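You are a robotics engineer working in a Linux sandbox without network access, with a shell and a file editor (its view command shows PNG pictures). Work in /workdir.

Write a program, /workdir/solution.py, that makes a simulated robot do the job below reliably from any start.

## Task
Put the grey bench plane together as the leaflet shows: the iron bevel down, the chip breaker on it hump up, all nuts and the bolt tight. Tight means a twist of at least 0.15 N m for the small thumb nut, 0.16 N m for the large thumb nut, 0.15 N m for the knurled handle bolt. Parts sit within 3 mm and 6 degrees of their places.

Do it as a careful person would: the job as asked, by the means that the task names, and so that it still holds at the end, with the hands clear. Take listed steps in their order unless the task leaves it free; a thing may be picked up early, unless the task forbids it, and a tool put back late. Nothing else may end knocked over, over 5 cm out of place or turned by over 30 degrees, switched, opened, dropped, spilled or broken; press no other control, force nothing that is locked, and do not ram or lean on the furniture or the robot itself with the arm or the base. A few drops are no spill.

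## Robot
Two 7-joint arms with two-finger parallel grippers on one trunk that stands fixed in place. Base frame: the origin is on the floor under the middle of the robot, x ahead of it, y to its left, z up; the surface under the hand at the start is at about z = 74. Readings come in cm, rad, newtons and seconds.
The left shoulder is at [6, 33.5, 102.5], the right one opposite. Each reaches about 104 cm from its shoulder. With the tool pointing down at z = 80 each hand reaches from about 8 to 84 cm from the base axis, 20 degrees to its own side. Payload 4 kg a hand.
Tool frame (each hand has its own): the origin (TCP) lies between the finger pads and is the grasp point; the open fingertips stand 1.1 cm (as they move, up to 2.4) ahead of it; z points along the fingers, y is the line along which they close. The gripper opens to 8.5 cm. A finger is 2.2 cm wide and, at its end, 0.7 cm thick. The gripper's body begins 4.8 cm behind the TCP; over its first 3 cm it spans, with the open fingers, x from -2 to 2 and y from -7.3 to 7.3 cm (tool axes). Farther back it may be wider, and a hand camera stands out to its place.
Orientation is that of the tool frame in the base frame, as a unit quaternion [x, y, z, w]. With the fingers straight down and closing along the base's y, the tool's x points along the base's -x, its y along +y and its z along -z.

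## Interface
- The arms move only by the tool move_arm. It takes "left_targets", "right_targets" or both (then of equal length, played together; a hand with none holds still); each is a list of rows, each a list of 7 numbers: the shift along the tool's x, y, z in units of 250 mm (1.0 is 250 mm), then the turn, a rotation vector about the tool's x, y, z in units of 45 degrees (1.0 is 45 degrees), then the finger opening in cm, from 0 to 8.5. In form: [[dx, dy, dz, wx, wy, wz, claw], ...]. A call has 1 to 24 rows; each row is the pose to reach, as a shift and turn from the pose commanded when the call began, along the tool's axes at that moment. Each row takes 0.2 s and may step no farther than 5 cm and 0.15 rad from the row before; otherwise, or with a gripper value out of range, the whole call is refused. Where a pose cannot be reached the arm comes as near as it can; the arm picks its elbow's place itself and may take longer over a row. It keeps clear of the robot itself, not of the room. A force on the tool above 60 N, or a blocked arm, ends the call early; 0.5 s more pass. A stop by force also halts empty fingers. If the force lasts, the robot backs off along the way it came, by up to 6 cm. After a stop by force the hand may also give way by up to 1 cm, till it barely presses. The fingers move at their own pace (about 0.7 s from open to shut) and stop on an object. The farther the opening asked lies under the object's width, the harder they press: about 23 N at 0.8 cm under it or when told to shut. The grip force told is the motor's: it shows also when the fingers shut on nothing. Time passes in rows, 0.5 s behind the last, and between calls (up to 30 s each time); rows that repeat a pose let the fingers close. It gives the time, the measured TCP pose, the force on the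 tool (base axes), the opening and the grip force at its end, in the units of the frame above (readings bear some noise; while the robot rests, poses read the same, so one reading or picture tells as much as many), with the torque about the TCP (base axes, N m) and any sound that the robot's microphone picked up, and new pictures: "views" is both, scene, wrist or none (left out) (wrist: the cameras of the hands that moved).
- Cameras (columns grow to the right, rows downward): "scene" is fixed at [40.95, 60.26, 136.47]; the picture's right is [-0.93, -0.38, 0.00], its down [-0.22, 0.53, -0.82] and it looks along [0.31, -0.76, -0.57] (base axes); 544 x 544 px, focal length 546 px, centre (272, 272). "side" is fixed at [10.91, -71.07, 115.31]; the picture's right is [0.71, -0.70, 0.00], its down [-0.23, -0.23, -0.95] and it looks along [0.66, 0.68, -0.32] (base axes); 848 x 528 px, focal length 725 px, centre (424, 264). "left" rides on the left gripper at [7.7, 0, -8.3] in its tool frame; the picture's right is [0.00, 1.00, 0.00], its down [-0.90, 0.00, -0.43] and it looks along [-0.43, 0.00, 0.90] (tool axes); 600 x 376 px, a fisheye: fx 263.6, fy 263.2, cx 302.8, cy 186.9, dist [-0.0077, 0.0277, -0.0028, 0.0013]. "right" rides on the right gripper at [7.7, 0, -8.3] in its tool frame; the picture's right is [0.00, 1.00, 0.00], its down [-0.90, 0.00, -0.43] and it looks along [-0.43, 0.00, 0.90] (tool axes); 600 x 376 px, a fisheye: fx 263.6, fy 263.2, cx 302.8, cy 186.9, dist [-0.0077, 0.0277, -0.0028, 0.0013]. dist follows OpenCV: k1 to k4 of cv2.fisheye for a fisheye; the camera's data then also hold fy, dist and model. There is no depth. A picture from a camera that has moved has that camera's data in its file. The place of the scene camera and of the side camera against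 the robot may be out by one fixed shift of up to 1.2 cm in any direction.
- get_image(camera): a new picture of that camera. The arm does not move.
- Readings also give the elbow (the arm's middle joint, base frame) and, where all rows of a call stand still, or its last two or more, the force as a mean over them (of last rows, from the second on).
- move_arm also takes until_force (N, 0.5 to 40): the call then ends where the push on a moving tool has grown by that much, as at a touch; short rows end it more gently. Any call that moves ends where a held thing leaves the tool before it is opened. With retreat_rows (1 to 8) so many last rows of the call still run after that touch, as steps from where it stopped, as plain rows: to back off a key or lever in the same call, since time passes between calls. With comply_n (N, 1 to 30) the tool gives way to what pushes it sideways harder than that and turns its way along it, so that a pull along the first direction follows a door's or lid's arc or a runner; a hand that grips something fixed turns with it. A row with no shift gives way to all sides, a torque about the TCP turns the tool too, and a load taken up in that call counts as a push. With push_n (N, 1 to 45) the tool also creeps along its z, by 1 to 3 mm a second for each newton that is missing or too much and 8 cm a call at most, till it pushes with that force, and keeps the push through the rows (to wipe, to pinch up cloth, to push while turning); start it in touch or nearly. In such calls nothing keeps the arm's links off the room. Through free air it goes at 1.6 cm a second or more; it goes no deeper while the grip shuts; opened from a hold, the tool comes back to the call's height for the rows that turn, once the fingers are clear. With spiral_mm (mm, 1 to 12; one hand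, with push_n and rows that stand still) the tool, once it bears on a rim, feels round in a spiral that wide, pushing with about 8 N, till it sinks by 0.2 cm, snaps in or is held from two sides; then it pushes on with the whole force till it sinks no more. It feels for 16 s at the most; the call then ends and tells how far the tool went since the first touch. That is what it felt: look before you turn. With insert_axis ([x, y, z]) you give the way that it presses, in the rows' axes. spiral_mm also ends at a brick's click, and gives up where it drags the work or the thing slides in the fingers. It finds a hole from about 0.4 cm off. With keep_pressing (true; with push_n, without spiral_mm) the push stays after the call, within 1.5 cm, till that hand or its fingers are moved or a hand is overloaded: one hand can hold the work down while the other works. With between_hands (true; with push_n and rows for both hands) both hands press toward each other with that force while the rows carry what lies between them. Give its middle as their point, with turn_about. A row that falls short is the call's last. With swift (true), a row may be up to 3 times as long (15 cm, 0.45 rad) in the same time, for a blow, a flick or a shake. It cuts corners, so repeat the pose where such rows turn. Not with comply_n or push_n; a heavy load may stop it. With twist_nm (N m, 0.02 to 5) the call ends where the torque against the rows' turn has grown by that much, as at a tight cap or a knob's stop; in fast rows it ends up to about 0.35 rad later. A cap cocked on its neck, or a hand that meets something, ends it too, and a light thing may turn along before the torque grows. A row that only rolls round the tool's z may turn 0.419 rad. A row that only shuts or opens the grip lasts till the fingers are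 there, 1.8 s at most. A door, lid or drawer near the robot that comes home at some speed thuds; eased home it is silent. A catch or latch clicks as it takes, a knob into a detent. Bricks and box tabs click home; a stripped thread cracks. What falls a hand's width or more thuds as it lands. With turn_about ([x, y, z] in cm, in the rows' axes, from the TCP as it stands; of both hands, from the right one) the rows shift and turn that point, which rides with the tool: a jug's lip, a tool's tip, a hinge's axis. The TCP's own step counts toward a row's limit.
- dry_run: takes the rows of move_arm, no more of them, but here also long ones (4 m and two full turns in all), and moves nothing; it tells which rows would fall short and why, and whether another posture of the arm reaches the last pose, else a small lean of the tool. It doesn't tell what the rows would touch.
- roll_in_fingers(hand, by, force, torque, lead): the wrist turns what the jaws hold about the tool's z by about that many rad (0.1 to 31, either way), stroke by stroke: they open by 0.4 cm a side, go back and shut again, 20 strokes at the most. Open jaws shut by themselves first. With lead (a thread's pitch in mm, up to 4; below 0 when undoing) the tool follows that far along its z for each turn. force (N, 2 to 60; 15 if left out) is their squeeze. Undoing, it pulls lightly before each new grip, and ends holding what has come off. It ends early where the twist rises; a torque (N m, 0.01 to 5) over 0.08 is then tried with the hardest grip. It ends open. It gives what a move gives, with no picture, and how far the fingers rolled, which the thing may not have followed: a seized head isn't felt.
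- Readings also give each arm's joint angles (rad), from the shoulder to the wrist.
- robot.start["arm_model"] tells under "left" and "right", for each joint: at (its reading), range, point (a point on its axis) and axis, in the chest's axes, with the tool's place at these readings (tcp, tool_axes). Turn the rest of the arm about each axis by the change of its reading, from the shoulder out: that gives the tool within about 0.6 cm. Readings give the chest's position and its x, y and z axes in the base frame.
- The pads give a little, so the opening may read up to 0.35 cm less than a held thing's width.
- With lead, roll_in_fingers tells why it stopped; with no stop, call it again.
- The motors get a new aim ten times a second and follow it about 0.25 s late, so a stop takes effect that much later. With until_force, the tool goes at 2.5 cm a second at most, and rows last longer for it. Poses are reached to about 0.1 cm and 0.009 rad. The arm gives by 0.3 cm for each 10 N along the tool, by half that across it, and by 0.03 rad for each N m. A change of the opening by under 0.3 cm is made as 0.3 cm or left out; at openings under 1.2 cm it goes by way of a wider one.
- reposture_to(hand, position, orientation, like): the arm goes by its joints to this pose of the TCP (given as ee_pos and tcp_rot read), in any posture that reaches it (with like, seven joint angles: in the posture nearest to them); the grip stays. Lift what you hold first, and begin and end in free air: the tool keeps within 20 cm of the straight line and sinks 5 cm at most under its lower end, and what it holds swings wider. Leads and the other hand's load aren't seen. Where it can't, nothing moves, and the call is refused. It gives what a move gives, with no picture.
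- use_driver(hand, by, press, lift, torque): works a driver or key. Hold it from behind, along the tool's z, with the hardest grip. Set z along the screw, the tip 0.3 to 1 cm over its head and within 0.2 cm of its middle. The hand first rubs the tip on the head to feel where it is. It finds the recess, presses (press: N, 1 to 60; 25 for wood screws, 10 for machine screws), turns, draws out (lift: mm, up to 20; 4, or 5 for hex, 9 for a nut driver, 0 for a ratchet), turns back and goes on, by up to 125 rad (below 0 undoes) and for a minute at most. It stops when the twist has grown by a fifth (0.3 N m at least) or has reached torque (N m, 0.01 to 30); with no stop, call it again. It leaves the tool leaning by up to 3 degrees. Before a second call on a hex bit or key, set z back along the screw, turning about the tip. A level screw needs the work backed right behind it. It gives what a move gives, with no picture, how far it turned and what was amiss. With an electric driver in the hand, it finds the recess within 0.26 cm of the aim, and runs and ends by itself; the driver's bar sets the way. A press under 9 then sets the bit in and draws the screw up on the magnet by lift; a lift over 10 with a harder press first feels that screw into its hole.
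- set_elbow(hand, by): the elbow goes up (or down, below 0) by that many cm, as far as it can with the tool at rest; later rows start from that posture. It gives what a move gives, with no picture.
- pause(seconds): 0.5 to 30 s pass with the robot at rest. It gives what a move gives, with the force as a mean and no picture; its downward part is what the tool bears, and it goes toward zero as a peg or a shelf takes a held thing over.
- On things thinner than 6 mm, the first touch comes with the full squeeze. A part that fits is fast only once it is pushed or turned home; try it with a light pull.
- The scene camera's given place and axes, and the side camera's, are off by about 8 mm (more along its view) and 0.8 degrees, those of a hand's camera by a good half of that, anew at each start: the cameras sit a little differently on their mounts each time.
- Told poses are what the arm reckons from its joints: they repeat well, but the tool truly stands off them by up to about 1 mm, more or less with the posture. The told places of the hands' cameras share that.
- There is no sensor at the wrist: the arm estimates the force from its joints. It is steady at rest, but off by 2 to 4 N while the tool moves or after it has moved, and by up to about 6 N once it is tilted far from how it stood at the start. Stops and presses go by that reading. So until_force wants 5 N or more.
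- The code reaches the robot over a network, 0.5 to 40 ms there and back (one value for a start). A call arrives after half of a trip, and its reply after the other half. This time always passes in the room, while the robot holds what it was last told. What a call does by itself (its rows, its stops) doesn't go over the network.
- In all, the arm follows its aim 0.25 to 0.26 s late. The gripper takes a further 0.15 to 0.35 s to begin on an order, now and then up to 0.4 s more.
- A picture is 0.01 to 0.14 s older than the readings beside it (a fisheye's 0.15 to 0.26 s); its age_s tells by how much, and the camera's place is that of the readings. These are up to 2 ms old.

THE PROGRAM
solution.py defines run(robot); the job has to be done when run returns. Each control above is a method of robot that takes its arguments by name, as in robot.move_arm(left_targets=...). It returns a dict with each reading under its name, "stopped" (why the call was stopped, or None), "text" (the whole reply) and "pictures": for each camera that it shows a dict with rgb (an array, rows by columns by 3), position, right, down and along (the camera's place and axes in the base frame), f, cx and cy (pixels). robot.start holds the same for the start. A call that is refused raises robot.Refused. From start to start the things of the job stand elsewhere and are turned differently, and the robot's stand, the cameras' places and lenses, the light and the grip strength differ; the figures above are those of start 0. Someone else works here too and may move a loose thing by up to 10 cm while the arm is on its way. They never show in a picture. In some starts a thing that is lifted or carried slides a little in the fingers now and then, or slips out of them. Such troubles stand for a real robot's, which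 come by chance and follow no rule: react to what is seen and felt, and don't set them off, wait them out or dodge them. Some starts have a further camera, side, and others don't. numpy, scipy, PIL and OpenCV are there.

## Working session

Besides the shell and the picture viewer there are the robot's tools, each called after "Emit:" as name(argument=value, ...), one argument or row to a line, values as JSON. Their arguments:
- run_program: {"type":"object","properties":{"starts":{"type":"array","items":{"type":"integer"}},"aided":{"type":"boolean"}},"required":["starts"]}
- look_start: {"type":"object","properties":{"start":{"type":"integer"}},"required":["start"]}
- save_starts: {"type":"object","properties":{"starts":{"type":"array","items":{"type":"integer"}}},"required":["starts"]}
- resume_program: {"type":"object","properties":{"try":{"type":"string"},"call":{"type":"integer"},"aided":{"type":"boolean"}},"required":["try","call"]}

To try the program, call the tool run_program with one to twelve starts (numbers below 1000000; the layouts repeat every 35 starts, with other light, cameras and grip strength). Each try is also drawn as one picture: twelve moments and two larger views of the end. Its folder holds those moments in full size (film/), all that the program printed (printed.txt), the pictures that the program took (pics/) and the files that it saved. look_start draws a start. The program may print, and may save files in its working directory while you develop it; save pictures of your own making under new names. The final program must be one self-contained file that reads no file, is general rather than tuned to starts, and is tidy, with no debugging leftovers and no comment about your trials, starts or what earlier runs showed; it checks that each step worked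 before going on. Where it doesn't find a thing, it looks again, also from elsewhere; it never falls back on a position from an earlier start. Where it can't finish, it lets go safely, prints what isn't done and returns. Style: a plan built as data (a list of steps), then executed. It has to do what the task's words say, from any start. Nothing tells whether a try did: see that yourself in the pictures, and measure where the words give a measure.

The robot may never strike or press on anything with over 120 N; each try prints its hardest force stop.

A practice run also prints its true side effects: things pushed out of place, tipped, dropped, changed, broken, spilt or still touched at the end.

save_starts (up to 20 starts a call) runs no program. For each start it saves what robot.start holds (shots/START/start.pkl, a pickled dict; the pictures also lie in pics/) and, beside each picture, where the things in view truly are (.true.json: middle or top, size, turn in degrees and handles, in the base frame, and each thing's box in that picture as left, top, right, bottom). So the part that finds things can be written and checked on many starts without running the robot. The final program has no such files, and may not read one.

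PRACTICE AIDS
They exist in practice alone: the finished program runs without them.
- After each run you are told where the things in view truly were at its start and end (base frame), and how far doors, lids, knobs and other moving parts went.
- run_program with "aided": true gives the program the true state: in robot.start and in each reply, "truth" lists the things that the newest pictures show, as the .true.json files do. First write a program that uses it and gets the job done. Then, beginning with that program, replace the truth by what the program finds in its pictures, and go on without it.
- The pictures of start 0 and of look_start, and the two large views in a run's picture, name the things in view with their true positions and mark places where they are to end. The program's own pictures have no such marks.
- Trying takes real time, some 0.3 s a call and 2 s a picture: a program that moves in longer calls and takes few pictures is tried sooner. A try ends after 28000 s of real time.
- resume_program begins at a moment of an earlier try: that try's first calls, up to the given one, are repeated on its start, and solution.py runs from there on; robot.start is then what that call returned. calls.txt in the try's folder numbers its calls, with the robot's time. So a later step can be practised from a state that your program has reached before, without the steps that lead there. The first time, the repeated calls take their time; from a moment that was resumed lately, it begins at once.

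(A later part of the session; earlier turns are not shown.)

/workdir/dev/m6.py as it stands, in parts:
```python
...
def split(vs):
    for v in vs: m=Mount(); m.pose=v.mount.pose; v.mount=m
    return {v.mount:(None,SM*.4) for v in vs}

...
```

View /tmp/a.png

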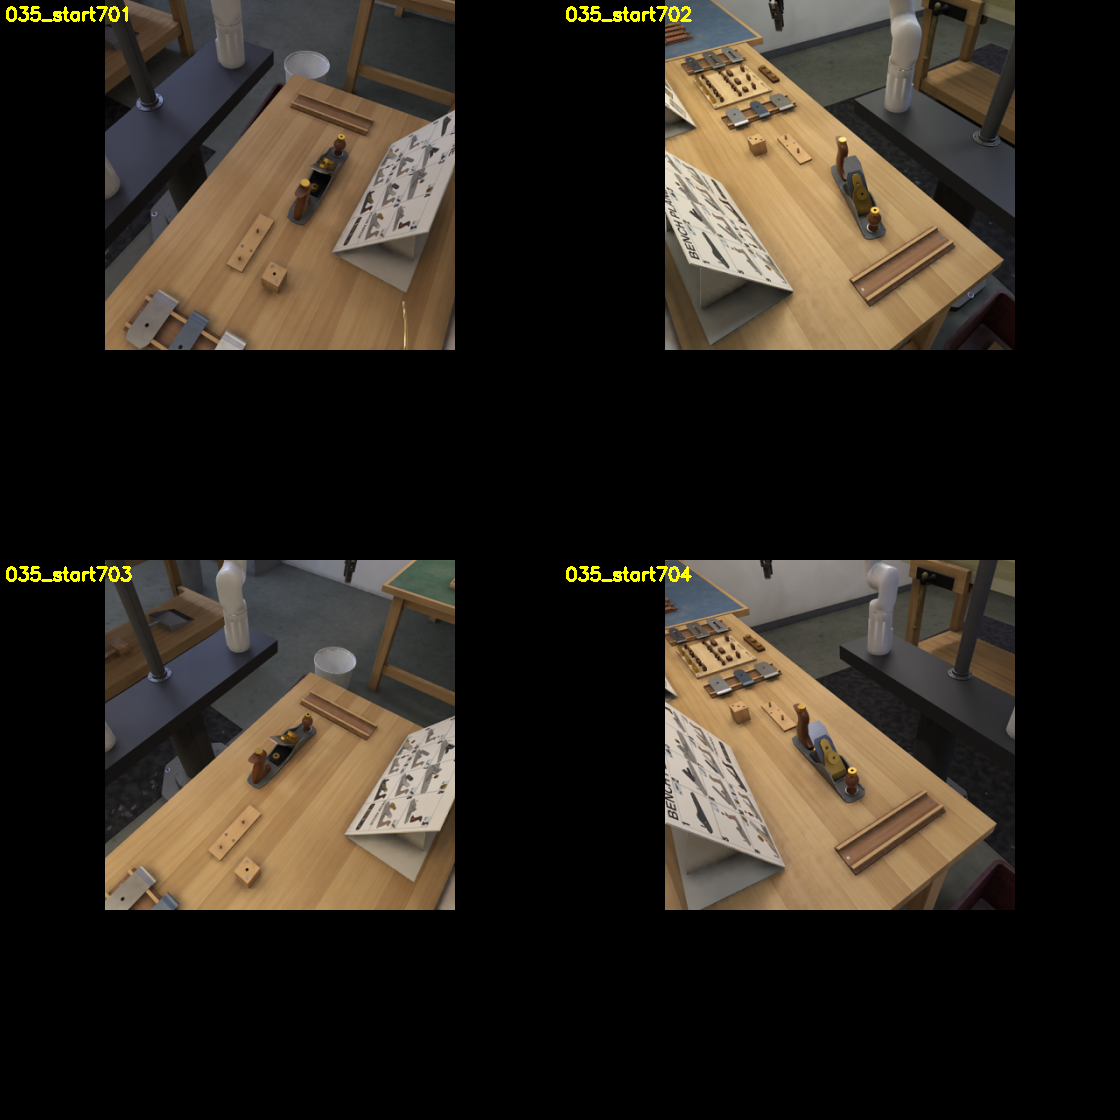

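Emit:
run_program(
  starts=[708,710,712,716,720,721,724,725],
)

```text
start 708: the program ran to its end; ended at 1483 s after 711 calls; force stops 0; side effects: none; picture: runs/036_start708/film.png
truly, at the start (base frame, cm): grey plane body middle [69.7, -4.2, 77.6], turned -59.0 degrees; plane frog middle [49.5, -31.8, 75.2], turned -90.0 degrees; plane handle middle [53.2, 6.3, 79.7], turned -162.0 degrees; new plane iron middle [69.0, 20.2, 75.7], turned -90.0 degrees; blued chip breaker middle [60.0, 20.1, 75.9], turned -90.0 degrees; brass lever cap middle [52.0, 19.8, 76.0], turned -87.0 degrees; steel knob ring middle [51.1, -1.9, 74.4], turned -8.0 degrees; plane knob middle [78.3, -27.0, 76.6], turned -151.0 degrees; small thumb nut middle [71.5, -21.6, 74.9], turned 28.0 degrees; knurled handle bolt middle [71.0, -38.5, 81.2], turned -90.0 degrees; large thumb nut middle [54.7, -18.2, 74.7], turned 61.0 degrees; small thumb nut middle [44.2, 7.1, 74.9], turned 82.0 degrees
truly, at the end (base frame, cm): grey plane body middle [64.0, -5.4, 77.6], turned -102.0 degrees; plane frog middle [64.2, -4.5, 75.7], turned -101.0 degrees; plane handle middle [61.9, -15.6, 80.2], turned -101.0 degrees; new plane iron middle [64.2, -4.4, 79.9], turned -101.0 degrees; blued chip breaker middle [64.5, -2.7, 78.8], turned -101.0 degrees; brass lever cap middle [64.7, -2.3, 79.0], turned -101.0 degrees; steel knob ring middle [66.6, 6.5, 74.9], turned 53.0 degrees; plane knob middle [66.4, 6.5, 77.9], turned 127.0 degrees; small thumb nut middle [63.3, -8.9, 76.2], turned -175.0 degrees; knurled handle bolt middle [61.9, -15.8, 80.7], turned -76.0 degrees; large thumb nut middle [64.8, -1.5, 79.8], turned -26.0 degrees; small thumb nut middle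 [66.5, 6.6, 81.4], turned -48.0 degrees; wide chip breaker middle [52.0, -59.0, 75.6], turned -90.0 degrees; narrow chip breaker middle [61.0, -59.0, 75.6], turned -90.0 degrees; medium chip breaker middle [70.0, -59.0, 75.6], turned -90.0 degrees
Trying to start the large thumb nut: it slipped out of the fingers.
The plane is together.

start 710: the program ran to its end; ended at 1467 s after 718 calls; force stops 0; side effects: none; picture: runs/036_start710/film.png
truly, at the start (base frame, cm): grey plane body middle [68.6, 13.7, 77.6], turned -95.0 degrees; plane frog middle [49.5, -11.8, 75.2], turned -90.0 degrees; plane handle middle [70.1, -6.7, 79.7], turned 129.0 degrees; new plane iron middle [69.0, 40.2, 75.7], turned -90.0 degrees; blued chip breaker middle [60.0, 40.1, 75.9], turned -90.0 degrees; brass lever cap middle [51.0, 39.7, 76.0], turned -90.0 degrees; steel knob ring middle [45.3, 15.0, 74.4], turned 137.0 degrees; plane knob middle [78.7, -16.2, 76.6], turned -153.0 degrees; small thumb nut middle [56.9, 30.5, 74.9], turned -147.0 degrees; knurled handle bolt middle [71.0, -18.5, 81.2], turned -90.0 degrees; large thumb nut middle [47.4, 23.2, 74.7], turned -105.0 degrees; small thumb nut middle [51.1, 4.1, 74.9], turned -19.0 degrees; wide chip breaker middle [52.0, -39.0, 75.6], turned -90.0 degrees; narrow chip breaker middle [61.0, -39.0, 75.6], turned -90.0 degrees; medium chip breaker middle [70.0, -39.0, 75.6], turned -90.0 degrees
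truly, at the end (base frame, cm): grey plane body middle [68.4, 13.8, 77.6], turned -96.0 degrees; plane frog middle [68.5, 14.8, 75.7], turned -96.0 degrees; plane handle middle [67.2, 3.4, 80.2], turned -96.0 degrees; new plane iron middle [68.6, 14.9, 79.9], turned -96.0 degrees; blued chip breaker middle [68.8, 16.6, 78.8], turned -96.0 degrees; brass lever cap middle [68.7, 17.0, 79.0], turned -96.0 degrees; steel knob ring middle [69.7, 26.0, 74.9], turned 156.0 degrees; plane knob middle [69.7, 25.9, 77.9], turned -150.0 degrees; small thumb nut middle [69.7, 26.0, 81.4], turned 148.0 degrees; knurled handle bolt middle [67.3, 3.3, 80.7], turned -96.0 degrees; large thumb nut middle [68.9, 17.8, 79.8], turned -17.0 degrees; small thumb nut middle [68.0, 10.2, 76.2], turned 155.0 degrees; wide chip breaker middle [52.0, -39.0, 75.6], turned -90.0 degrees; narrow chip breaker middle [61.0, -39.0, 75.6], turned -90.0 degrees
Trying to put the ring on the front stud: it is not where it was.
The plane is together.

start 712: the program ran to its end; ended at 1451 s after 690 calls; force stops 0; side effects: none; picture: runs/036_start712/film.png
truly, at the start (base frame, cm): grey plane body middle [66.4, 6.7, 77.6], turned -3.0 degrees; plane frog middle [49.5, -26.8, 75.2], turned -90.0 degrees; plane handle middle [55.4, -11.0, 79.7], turned -175.0 degrees; new plane iron middle [69.0, 25.2, 75.7], turned -90.0 degrees; blued chip breaker middle [60.0, 25.1, 75.9], turned -90.0 degrees; brass lever cap middle [50.6, 24.9, 76.0], turned -90.0 degrees; steel knob ring middle [77.5, -14.7, 74.4], turned -176.0 degrees; plane knob middle [63.6, -10.3, 76.6], turned 14.0 degrees; small thumb nut middle [47.9, 9.0, 74.9], turned 117.0 degrees; knurled handle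 bolt middle [71.0, -33.5, 81.2], turned -90.0 degrees; large thumb nut middle [44.2, 29.3, 74.7], turned 92.0 degrees; small thumb nut middle [55.9, -30.2, 74.9], turned 100.0 degrees; wide chip breaker middle [52.0, -54.0, 75.6], turned -90.0 degrees; narrow chip breaker middle [61.0, -54.0, 75.6], turned -90.0 degrees
truly, at the end (base frame, cm): grey plane body middle [50.6, -0.5, 77.6], turned -111.0 degrees; plane frog middle [51.0, 0.5, 75.7], turned -111.0 degrees; plane handle middle [47.0, -10.3, 80.2], turned -111.0 degrees; new plane iron middle [51.1, 0.6, 79.9], turned -111.0 degrees; blued chip breaker middle [51.7, 2.2, 78.8], turned -110.0 degrees; brass lever cap middle [51.9, 2.6, 79.0], turned -111.0 degrees; steel knob ring middle [55.0, 10.9, 74.9], turned -155.0 degrees; plane knob middle [55.0, 11.0, 77.9], turned 35.0 degrees; small thumb nut middle [49.4, -3.8, 76.2], turned -98.0 degrees; knurled handle bolt middle [46.9, -10.4, 80.7], turned -84.0 degrees; large thumb nut middle [52.1, 3.4, 79.8], turned -113.0 degrees; small thumb nut middle [55.0, 11.0, 81.4], turned 3.0 degrees; wide chip breaker middle [52.0, -54.0, 75.6], turned -90.0 degrees; narrow chip breaker middle [61.0, -54.0, 75.6], turned -90.0 degrees; medium chip breaker middle [70.0, -54.0, 75.6], turned -90.0 degrees
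The plane is together.

start 716: the program ran to its end; ended at 1602 s after 775 calls; force stops 0; side effects: none; picture: runs/036_start716/film.png
truly, at the start (base frame, cm): grey plane body middle [59.7, 6.3, 77.6], turned -18.0 degrees; plane frog middle [49.5, -16.8, 75.2], turned -90.0 degrees; plane handle middle [67.9, -8.9, 79.7], turned 157.0 degrees; new plane iron middle [69.0, 35.2, 75.7], turned -90.0 degrees; blued chip breaker middle [60.0, 35.1, 75.9], turned -90.0 degrees; brass lever cap middle [51.0, 34.7, 76.0], turned -90.0 degrees; steel knob ring middle [75.1, -15.9, 74.4], turned 19.0 degrees; plane knob middle [68.0, -32.1, 76.6], turned 14.0 degrees; small thumb nut middle [67.4, 21.4, 74.9], turned -177.0 degrees; knurled handle bolt middle [71.0, -23.5, 81.2], turned -90.0 degrees; large thumb nut middle [43.8, 37.2, 74.7], turned 110.0 degrees; small thumb nut middle [53.8, 21.5, 74.9], turned 46.0 degrees; wide chip breaker middle [52.0, -44.0, 75.6], turned -90.0 degrees; narrow chip breaker middle [61.0, -44.0, 75.6], turned -90.0 degrees; medium chip breaker middle [70.0, -44.0, 75.6], turned -90.0 degrees
truly, at the end (base frame, cm): grey plane body middle [51.2, 7.9, 77.6], turned -70.0 degrees; plane frog middle [50.9, 8.8, 75.7], turned -71.0 degrees; plane handle middle [54.8, -2.0, 80.2], turned -70.0 degrees; new plane iron middle [50.9, 8.9, 79.9], turned -71.0 degrees; blued chip breaker middle [50.4, 10.6, 78.8], turned -71.0 degrees; brass lever cap middle [50.2, 10.9, 79.0], turned -71.0 degrees; steel knob ring middle [47.2, 19.4, 74.9], turned -38.0 degrees; plane knob middle [47.1, 19.4, 77.9], turned -20.0 degrees; small thumb nut middle [47.1, 19.4, 81.4], turned 53.0 degrees; knurled handle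 bolt middle [54.8, -2.1, 80.7], turned -67.0 degrees; large thumb nut middle [49.9, 11.7, 79.8], turned -42.0 degrees; small thumb nut middle [52.4, 4.5, 76.2], turned -170.0 degrees; wide chip breaker middle [52.0, -44.0, 75.6], turned -90.0 degrees; narrow chip breaker middle [61.0, -44.0, 75.6], turned -90.0 degrees; medium chip breaker middle [70.0, -44.0, 75.6], turned -90.0 degrees
Trying to seat the frog: it slipped out of the fingers.
Trying to lay the lever cap on the chip breaker: it slipped out of the fingers.
The plane is together.

start 720: the program ran to its end; ended at 1513 s after 726 calls; force stops 0; side effects: none; picture: runs/036_start720/film.png
truly, at the start (base frame, cm): grey plane body middle [69.8, -2.4, 77.6], turned -83.0 degrees; plane frog middle [44.5, -26.8, 75.2], turned -90.0 degrees; plane handle middle [53.8, 0.9, 79.7], turned -140.0 degrees; new plane iron middle [64.0, 25.2, 75.7], turned -90.0 degrees; blued chip breaker middle [55.0, 25.1, 75.9], turned -90.0 degrees; brass lever cap middle [45.8, 25.2, 76.0], turned -95.0 degrees; steel knob ring middle [56.7, -13.0, 74.4], turned -127.0 degrees; plane knob middle [51.7, -26.7, 76.6], turned 118.0 degrees; small thumb nut middle [46.8, 2.0, 74.9], turned -114.0 degrees; knurled handle bolt middle [66.0, -33.5, 81.2], turned -90.0 degrees; large thumb nut middle [45.6, -12.0, 74.7], turned 20.0 degrees; small thumb nut middle [59.8, -18.4, 74.9], turned 156.0 degrees; wide chip breaker middle [47.0, -54.0, 75.6], turned -90.0 degrees; narrow chip breaker middle [56.0, -54.0, 75.6], turned -90.0 degrees
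truly, at the end (base frame, cm): grey plane body middle [40.2, 4.6, 77.6], turned -92.0 degrees; plane frog middle [40.2, 5.5, 75.7], turned -92.0 degrees; plane handle middle [39.9, -5.9, 80.2], turned -92.0 degrees; new plane iron middle [40.3, 5.6, 79.9], turned -92.0 degrees; blued chip breaker middle [40.3, 7.3, 78.8], turned -92.0 degrees; brass lever cap middle [40.3, 7.7, 79.0], turned -92.0 degrees; steel knob ring middle [40.6, 16.7, 74.9], turned 140.0 degrees; plane knob middle [40.6, 16.8, 77.9], turned 169.0 degrees; small thumb nut middle [40.6, 16.8, 81.4], turned 150.0 degrees; knurled handle bolt middle [39.9, -6.0, 80.7], turned -74.0 degrees; large thumb nut middle [40.3, 8.6, 79.8], turned -5.0 degrees; small thumb nut middle [40.1, 1.0, 76.2], turned -84.0 degrees; wide chip breaker middle [47.0, -54.0, 75.6], turned -90.0 degrees; narrow chip breaker middle [56.0, -54.0, 75.6], turned -90.0 degrees; medium chip breaker middle [65.0, -54.0, 75.6], turned -90.0 degrees
Trying to start the large thumb nut: it slipped out of the fingers.
Trying to put the ring on the front stud: there is no room for the hand.
The plane is together.

start 721: the program ran to its end; ended at 1520 s after 742 calls; force stops 0; side effects: none; picture: runs/036_start721/film.png
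truly, at the start (base frame, cm): grey plane body middle [62.9, 4.3, 77.6], turned -97.0 degrees; plane frog middle [49.5, -21.8, 75.2], turned -90.0 degrees; plane handle middle [73.0, -18.2, 79.7], turned 100.0 degrees; new plane iron middle [69.0, 30.2, 75.7], turned -90.0 degrees; blued chip breaker middle [60.0, 30.1, 75.9], turned -90.0 degrees; brass lever cap middle [51.4, 29.8, 76.0], turned -92.0 degrees; steel knob ring middle [71.7, -5.9, 74.4], turned -167.0 degrees; plane knob middle [65.0, -22.1, 76.6], turned -163.0 degrees; small thumb nut middle [51.9, 11.0, 74.9], turned 160.0 degrees; knurled handle bolt middle [71.0, -28.5, 81.2], turned -90.0 degrees; large thumb nut middle [52.5, -2.2, 74.7], turned 72.0 degrees; small thumb nut middle [73.2, 8.5, 74.9], turned -18.0 degrees; wide chip breaker middle [52.0, -49.0, 75.6], turned -90.0 degrees; narrow chip breaker middle [61.0, -49.0, 75.6], turned -90.0 degrees; medium chip breaker middle [70.0, -49.0, 75.6], turned -90.0 degrees
truly, at the end (base frame, cm): grey plane body middle [62.7, 4.4, 77.6], turned -98.0 degrees; plane frog middle [62.9, 5.4, 75.7], turned -98.0 degrees; plane handle middle [61.3, -5.9, 80.2], turned -97.0 degrees; new plane iron middle [62.9, 5.5, 79.9], turned -98.0 degrees; blued chip breaker middle [63.1, 7.2, 78.8], turned -98.0 degrees; brass lever cap middle [63.2, 7.6, 79.0], turned -98.0 degrees; steel knob ring middle [64.3, 16.5, 74.9], turned 33.0 degrees; plane knob middle [64.3, 16.5, 77.9], turned -135.0 degrees; small thumb nut middle [64.3, 16.5, 81.4], turned 3.0 degrees; knurled handle bolt middle [61.3, -6.1, 80.7], turned -79.0 degrees; large thumb nut middle [63.3, 8.4, 79.8], turned -122.0 degrees; small thumb nut middle [62.2, 0.9, 76.2], turned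 47.0 degrees; wide chip breaker middle [52.0, -49.0, 75.6], turned -90.0 degrees; narrow chip breaker middle [61.0, -49.0, 75.6], turned -90.0 degrees; medium chip breaker middle [70.0, -49.0, 75.6], turned -90.0 degrees
Trying to lay the chip breaker on the iron, hump up: it slipped out of the fingers.
Trying to put the ring on the front stud: there is no room for the hand.
The plane is together.

start 724: the program ran to its end; ended at 1261 s after 623 calls; force stops 0; side effects: none; picture: runs/036_start724/film.png
truly, at the start (base frame, cm): grey plane body middle [55.3, 7.7, 77.6], turned -88.0 degrees; plane frog middle [44.5, -16.8, 75.2], turned -90.0 degrees; plane handle middle [62.9, -32.6, 79.7], turned 80.0 degrees; new plane iron middle [64.0, 35.2, 75.7], turned -90.0 degrees; blued chip breaker middle [55.0, 35.1, 75.9], turned -90.0 degrees; brass lever cap middle [47.5, 33.5, 76.0], turned -89.0 degrees; steel knob ring middle [38.9, 17.6, 74.4], turned 121.0 degrees; plane knob middle [40.3, 9.9, 76.6], turned 135.0 degrees; small thumb nut middle [47.8, 9.3, 74.9], turned -2.0 degrees; knurled handle bolt middle [66.0, -23.5, 81.2], turned -90.0 degrees; large thumb nut middle [67.4, 2.9, 74.7], turned 74.0 degrees; small thumb nut middle [46.8, 16.6, 74.9], turned -159.0 degrees
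truly, at the end (base frame, cm): grey plane body middle [55.0, 7.7, 77.6], turned -89.0 degrees; plane frog middle [54.9, 8.6, 75.7], turned -89.0 degrees; plane handle middle [55.1, -2.8, 80.2], turned -89.0 degrees; new plane iron middle [54.9, 8.7, 79.9], turned -89.0 degrees; blued chip breaker middle [54.9, 10.4, 78.8], turned -89.0 degrees; brass lever cap middle [54.9, 10.8, 79.0], turned -89.0 degrees; steel knob ring middle [54.8, 19.9, 74.9], turned 164.0 degrees; plane knob middle [54.7, 19.9, 77.9], turned 141.0 degrees; small thumb nut middle [55.0, 4.1, 76.2], turned 133.0 degrees; knurled handle bolt middle [55.1, -2.9, 80.7], turned -90.0 degrees; large thumb nut middle [54.9, 11.7, 79.8], turned -136.0 degrees; small thumb nut middle [54.8, 19.9, 81.4], turned 49.0 degrees; wide chip breaker middle [47.0, -44.0, 75.6], turned -90.0 degrees; narrow chip breaker middle [56.0, -44.0, 75.6], turned -90.0 degrees; medium chip breaker middle [65.0, -44.0, 75.6], turned -90.0 degrees
The plane is together.

start 725: the program ran to its end; ended at 1344 s after 657 calls; force stops 0; side effects: none; picture: runs/036_start725/film.png
truly, at the start (base frame, cm): grey plane body middle [55.4, -3.8, 77.6], turned -78.0 degrees; plane frog middle [44.5, -26.8, 75.2], turned -90.0 degrees; plane handle middle [42.5, -14.6, 79.7], turned 60.0 degrees; new plane iron middle [64.0, 25.2, 75.7], turned -90.0 degrees; blued chip breaker middle [55.0, 25.1, 75.9], turned -90.0 degrees; brass lever cap middle [48.4, 25.6, 76.0], turned -91.0 degrees; steel knob ring middle [71.2, 4.6, 74.4], turned 26.0 degrees; plane knob middle [65.9, -8.2, 76.6], turned -32.0 degrees; small thumb nut middle [65.8, 4.6, 74.9], turned -139.0 degrees; knurled handle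 bolt middle [66.0, -33.5, 81.2], turned -90.0 degrees; large thumb nut middle [72.0, 18.2, 74.7], turned 38.0 degrees; small thumb nut middle [39.1, -31.6, 74.9], turned 176.0 degrees; wide chip breaker middle [47.0, -54.0, 75.6], turned -90.0 degrees; narrow chip breaker middle [56.0, -54.0, 75.6], turned -90.0 degrees; medium chip breaker middle [65.0, -54.0, 75.6], turned -90.0 degrees
truly, at the end (base frame, cm): grey plane body middle [55.1, -3.8, 77.6], turned -79.0 degrees; plane frog middle [54.9, -2.9, 75.7], turned -79.0 degrees; plane handle middle [57.1, -14.1, 80.2], turned -79.0 degrees; new plane iron middle [54.9, -2.7, 79.9], turned -80.0 degrees; blued chip breaker middle [54.6, -1.1, 78.8], turned -79.0 degrees; brass lever cap middle [54.5, -0.7, 79.0], turned -79.0 degrees; steel knob ring middle [52.8, 8.2, 74.9], turned 52.0 degrees; plane knob middle [52.8, 8.2, 77.9], turned -8.0 degrees; small thumb nut middle [55.8, -7.3, 76.2], turned 109.0 degrees; knurled handle bolt middle [57.1, -14.2, 80.7], turned -74.0 degrees; large thumb nut middle [54.4, 0.1, 79.8], turned -133.0 degrees; small thumb nut middle [52.8, 8.2, 81.4], turned 83.0 degrees; wide chip breaker middle [47.0, -54.0, 75.6], turned -90.0 degrees; narrow chip breaker middle [56.0, -54.0, 75.6], turned -90.0 degrees; medium chip breaker middle [65.0, -54.0, 75.6], turned -90.0 degrees
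Trying to start a small thumb nut on the frog's stud: it is not where it was.
The plane is together.
```

```bash
cd /workdir && cmp solution.py dev/final_v1.py && echo same && ls -d */ && ls runs 2>/dev/null | tail -15; cat dev/ends.py; cat dev/endcheck.py
```

```text
same
__pycache__/
dev/
pics/
runs/
shots/
src/
start0/
033_start89
033_start93
034_start44
035_start701
035_start702
035_start703
035_start704
036_start708
036_start710
036_start712
036_start716
036_start720
036_start721
036_start724
036_start725
import sys,cv2,numpy as np,glob
T=[]
for r in sys.argv[1:]:
    f=sorted(glob.glob(f'/workdir/runs/{r}/film/*'))[-1]; im=cv2.imread(f); im=cv2.resize(im,(560,int(560*im.shape[0]/im.shape[1])),interpolation=cv2.INTER_AREA)
    c=np.zeros((560,560,3),np.uint8); c[:im.shape[0]]=im[:560]; cv2.putText(c,r,(5,20),0,.6,(0,255,255),2); T.append(c)
T+=[T[0]*0]*(len(T)%2)
cv2.imwrite('/tmp/a.png',np.vstack([np.hstack(T[i:i+2]) for i in range(0,len(T),2)]))
import sys,numpy as np
# per line: start, body x y yaw, then x y z of frog handle iron breaker cap ring knob frognut bolt largenut knobnut
names='frog handle iron breaker cap ring knob frognut bolt large knobnut'.split()
want=np.array([(-0.97,75.7),(10.5,80.2),(-1.08,79.9),(-2.77,78.8),(-3.18,79.0),(-12.2,74.9),(-12.2,77.9),(3.6,76.2),(10.6,80.7),(-4.03,79.8),(-12.2,81.4)])
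for l in sys.stdin:
    v=np.array(l.split(),float); b=v[1:3]; P=v[4:].reshape(-1,3); d=P[8,:2]-P[10,:2]; a=np.arctan2(d[1],d[0])
    R=np.array([[np.cos(a),np.sin(a)],[-np.sin(a),np.cos(a)]]); L=(P[:,:2]-b)@R.T
    e=np.sqrt((L[:,0]-want[:,0])**2+L[:,1]**2+(P[:,2]-want[:,1])**2)
    print(int(v[0]),'yaw diff %.1f'%(np.degrees(a)-v[3]),'worst %s %.1f mm'%(names[e.argmax()],10*e.max()))
```

```bash
cd /workdir && ls runs/036_start708 runs/036_start708/film; for s in 708 710 712 716 720 721 724 725; do echo == $s; cat runs/036_start$s/printed.txt | tail -25; done; python3 dev/ends.py 036_start708 036_start710 036_start712 036_start716 && cp /tmp/a.png /tmp/a1.png; python3 dev/ends.py 036_start720 036_start721 036_start724 036_start725 && cp /tmp/a.png /tmp/a2.png
```

```text
runs/036_start708:
calls.txt
film
film.png
pics
printed.txt
solution.py

runs/036_start708/film:
00_0s.png
01_40s.png
02_88s.png
03_168s.png
04_253s.png
05_355s.png
06_494s.png
07_678s.png
08_956s.png
09_1118s.png
10_1314s.png
11_1483s.png
== 708
Trying to start the large thumb nut: it slipped out of the fingers.
The plane is together.
== 710
Trying to put the ring on the front stud: it is not where it was.
The plane is together.
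== 712
The plane is together.
== 716
Trying to seat the frog: it slipped out of the fingers.
Trying to lay the lever cap on the chip breaker: it slipped out of the fingers.
The plane is together.
== 720
Trying to start the large thumb nut: it slipped out of the fingers.
Trying to put the ring on the front stud: there is no room for the hand.
The plane is together.
== 721
Trying to lay the chip breaker on the iron, hump up: it slipped out of the fingers.
Trying to put the ring on the front stud: there is no room for the hand.
The plane is together.
== 724
The plane is together.
== 725
Trying to start a small thumb nut on the frog's stud: it is not where it was.
The plane is together.
```

View /tmp/a1.png

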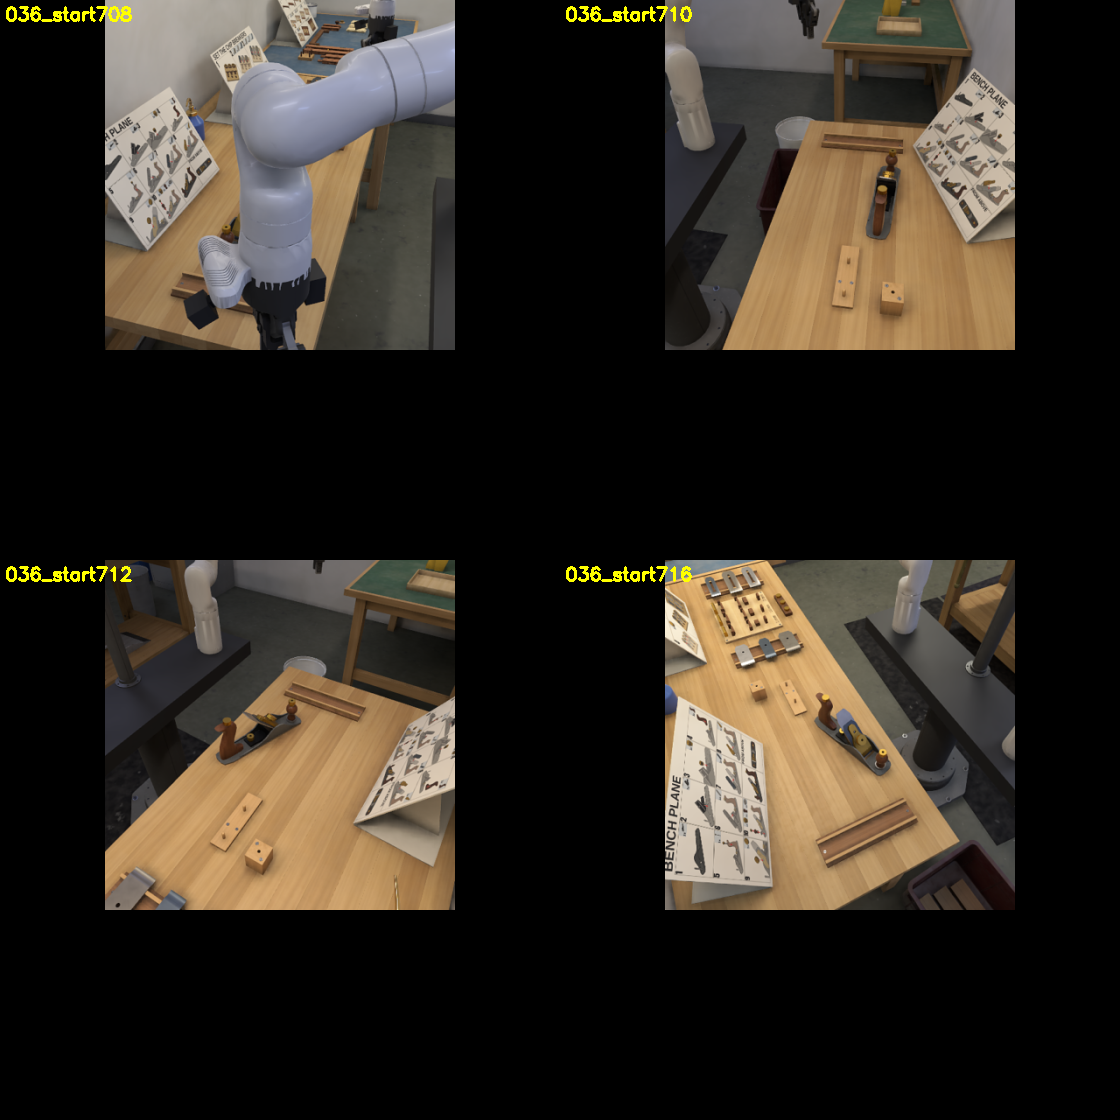

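View /tmp/a2.png

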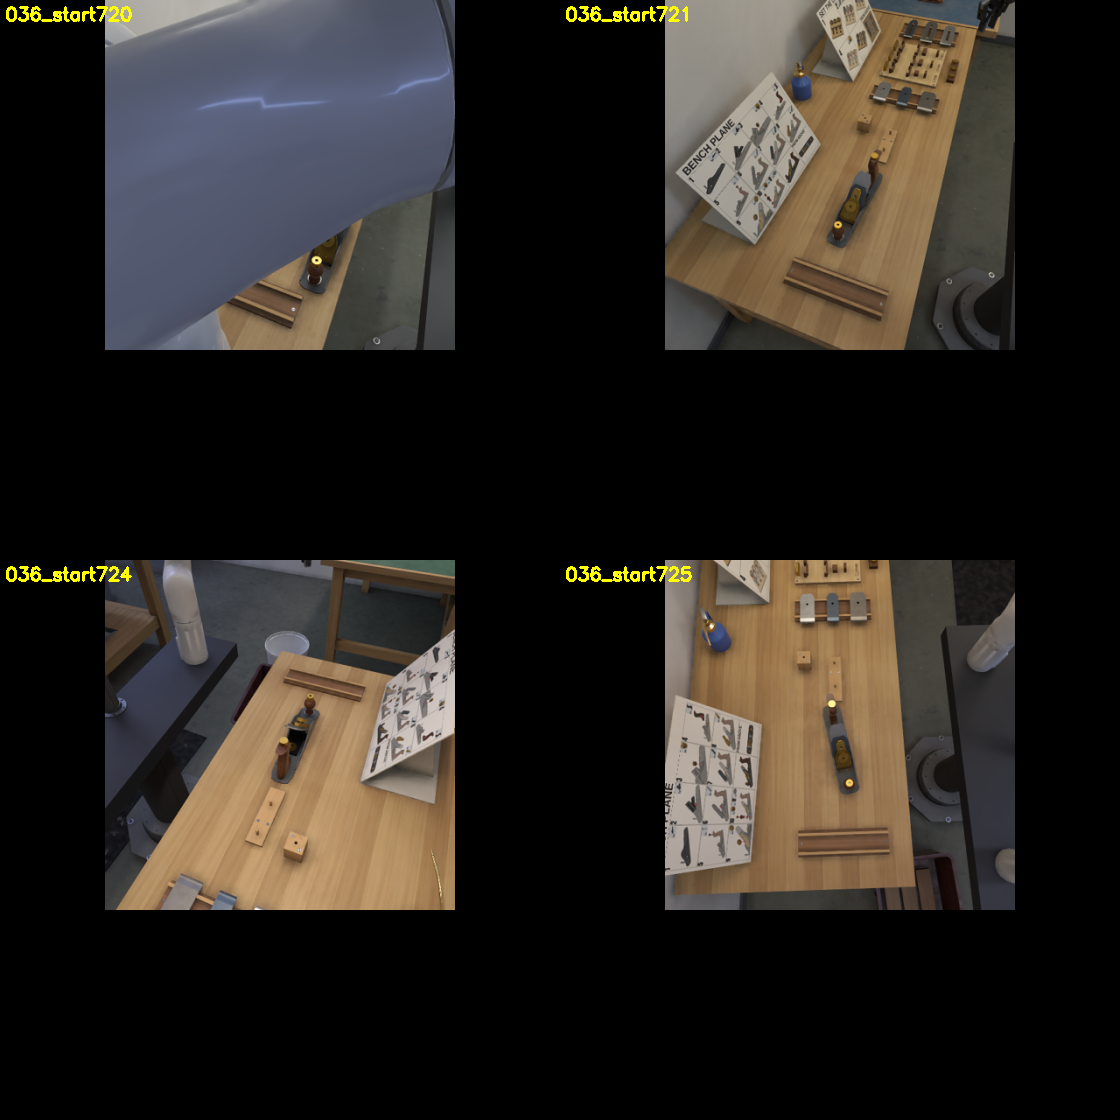

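View /workdir/runs/036_start708/film.png

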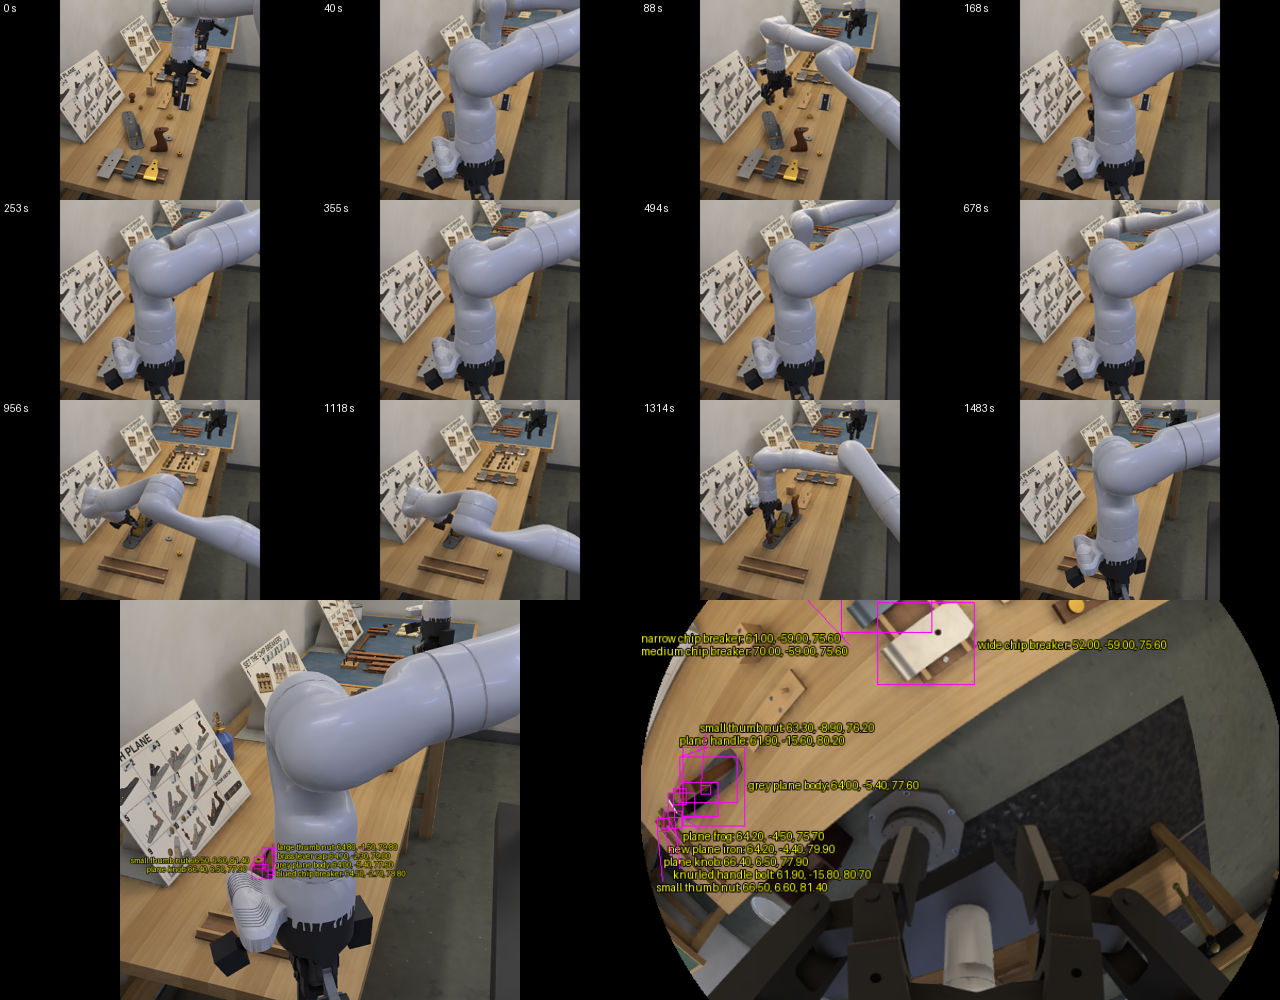

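View /workdir/runs/036_start720/film.png

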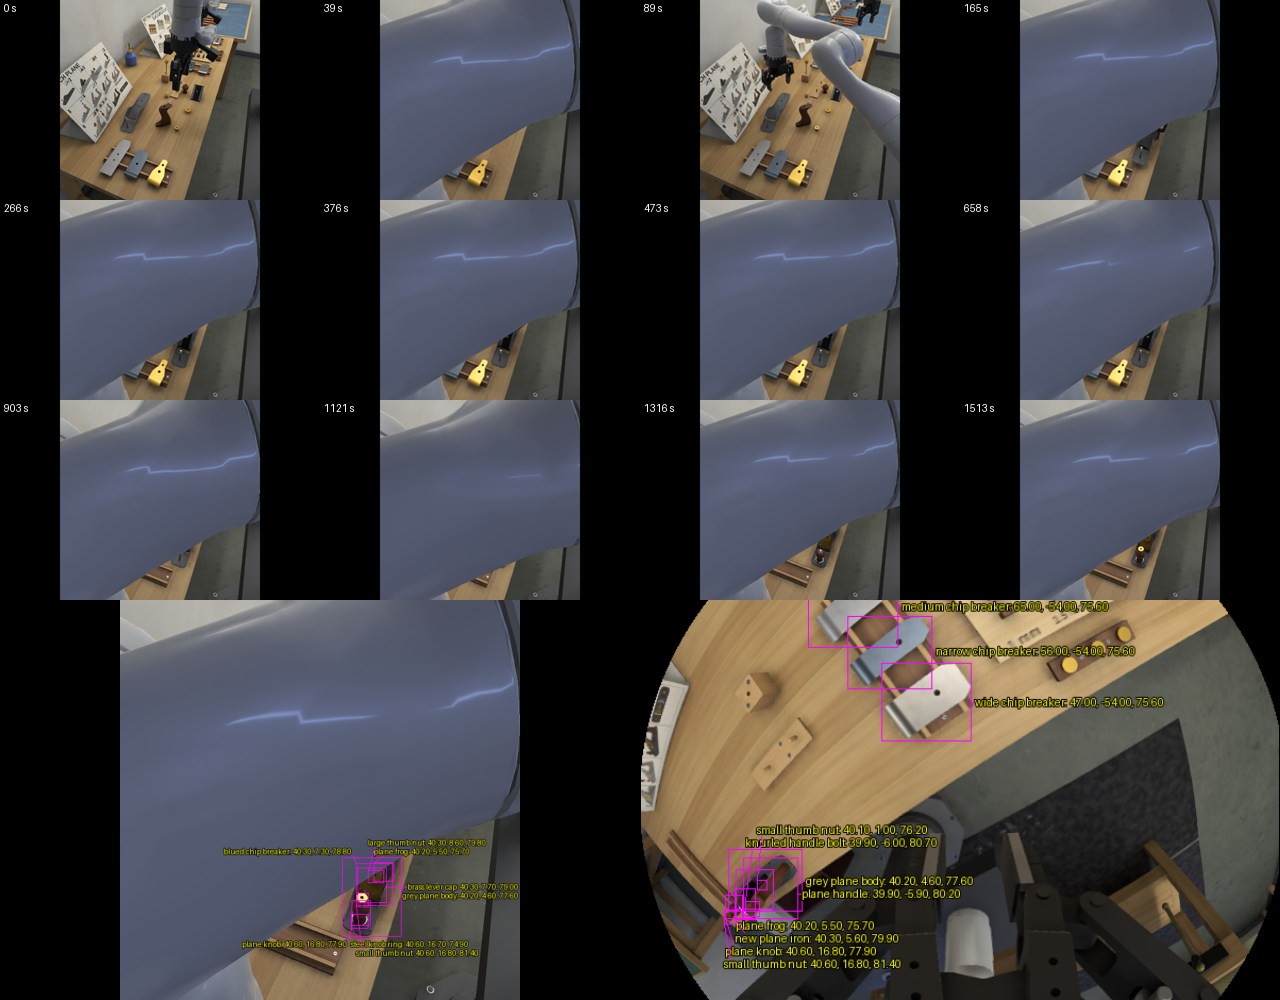

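```bash
cd /workdir && for r in runs/035_* runs/036_*; do cmp solution.py $r/solution.py && echo "$r same"; done; for s in 708 720; do ls runs/036_start$s/pics/*.png | tail -6; done; tail -c 1200 runs/036_start708/calls.txt
```

```text
runs/035_start701 same
runs/035_start702 same
runs/035_start703 same
runs/035_start704 same
runs/036_start708 same
runs/036_start710 same
runs/036_start712 same
runs/036_start716 same
runs/036_start720 same
runs/036_start721 same
runs/036_start724 same
runs/036_start725 same
runs/036_start708/pics/683_left.png
runs/036_start708/pics/686_left.png
runs/036_start708/pics/690_left.png
runs/036_start708/pics/703_left.png
runs/036_start708/pics/706_left.png
runs/036_start708/pics/766_left.png
runs/036_start720/pics/705_right.png
runs/036_start720/pics/708_right.png
runs/036_start720/pics/713_right.png
runs/036_start720/pics/726_right.png
runs/036_start720/pics/729_right.png
runs/036_start720/pics/779_right.png
.1 s move_arm
658 1320.8 s move_arm
659 1328.3 s move_arm
660 1335.0 s move_arm
661 1341.7 s move_arm
662 1348.4 s move_arm
663 1355.1 s move_arm
664 1361.8 s move_arm
665 1368.7 s move_arm
666 1375.4 s move_arm
667 1382.1 s move_arm
668 1384.8 s move_arm
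669 1385.5 s move_arm
670 1386.7 s move_arm
671 1388.2 s move_arm
672 1389.3 s move_arm
673 1394.7 s move_arm
674 1396.1 s move_arm
675 1398.0 s move_arm
676 1399.4 s move_arm
677 1404.7 s move_arm
678 1405.8 s move_arm
679 1407.8 s move_arm
680 1409.1 s move_arm
681 1414.4 s move_arm
682 1415.6 s move_arm
683 1416.7 s move_arm
684 1419.0 s move_arm
685 1424.3 s move_arm
686 1425.5 s move_arm
687 1427.4 s move_arm
688 1428.5 s move_arm
689 1433.9 s move_arm
690 1435.0 s move_arm
691 1436.9 s move_arm
692 1438.1 s move_arm
693 1443.4 s move_arm
694 1445.0 s move_arm
695 1446.2 s move_arm
696 1447.3 s move_arm
697 1452.6 s move_arm
698 1453.8 s move_arm
699 1455.7 s move_arm
700 1456.8 s move_arm
701 1462.2 s move_arm
702 1463.3 s move_arm
703 1465.3 s move_arm
704 1466.4 s move_arm
705 1471.7 s move_arm
706 1473.2 s move_arm
707 1475.2 s move_arm
708 1476.4 s move_arm
709 1477.5 s pause
710 1477.5 s get_image
711 1482.5 s move_arm
```

```bash
cd /workdir && python3 -c "
import cv2,glob,numpy as np
T=[]
for s in (708,710,712,716,720,721,724,725):
    f=sorted(glob.glob(f'runs/036_start{s}/pics/*.png'),key=lambda p:int(p.split('/')[-1].split('_')[0]))[-1]
    im=cv2.resize(cv2.imread(f),(840,526),interpolation=cv2.INTER_CUBIC); cv2.putText(im,str(s),(5,25),0,.9,(0,255,255),2); T.append(im)
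cv2.imwrite('/tmp/b1.png',np.vstack([np.hstack(T[i:i+2]) for i in (0,2)]))
cv2.imwrite('/tmp/b2.png',np.vstack([np.hstack(T[i:i+2]) for i in (4,6)]))
"
echo "720 40.2 4.6 -91.7 40.2 5.5 75.7 39.9 -5.9 80.2 40.3 5.6 79.9 40.3 7.3 78.8 40.3 7.7 79.0 40.6 16.7 74.9 40.6 16.8 77.9 40.1 1.0 76.2 39.9 -6.0 80.7 40.3 8.6 79.8 40.6 16.8 81.4" | python3 dev/endcheck.py
```

```text
720 yaw diff -0.1 worst iron 1.0 mm
```

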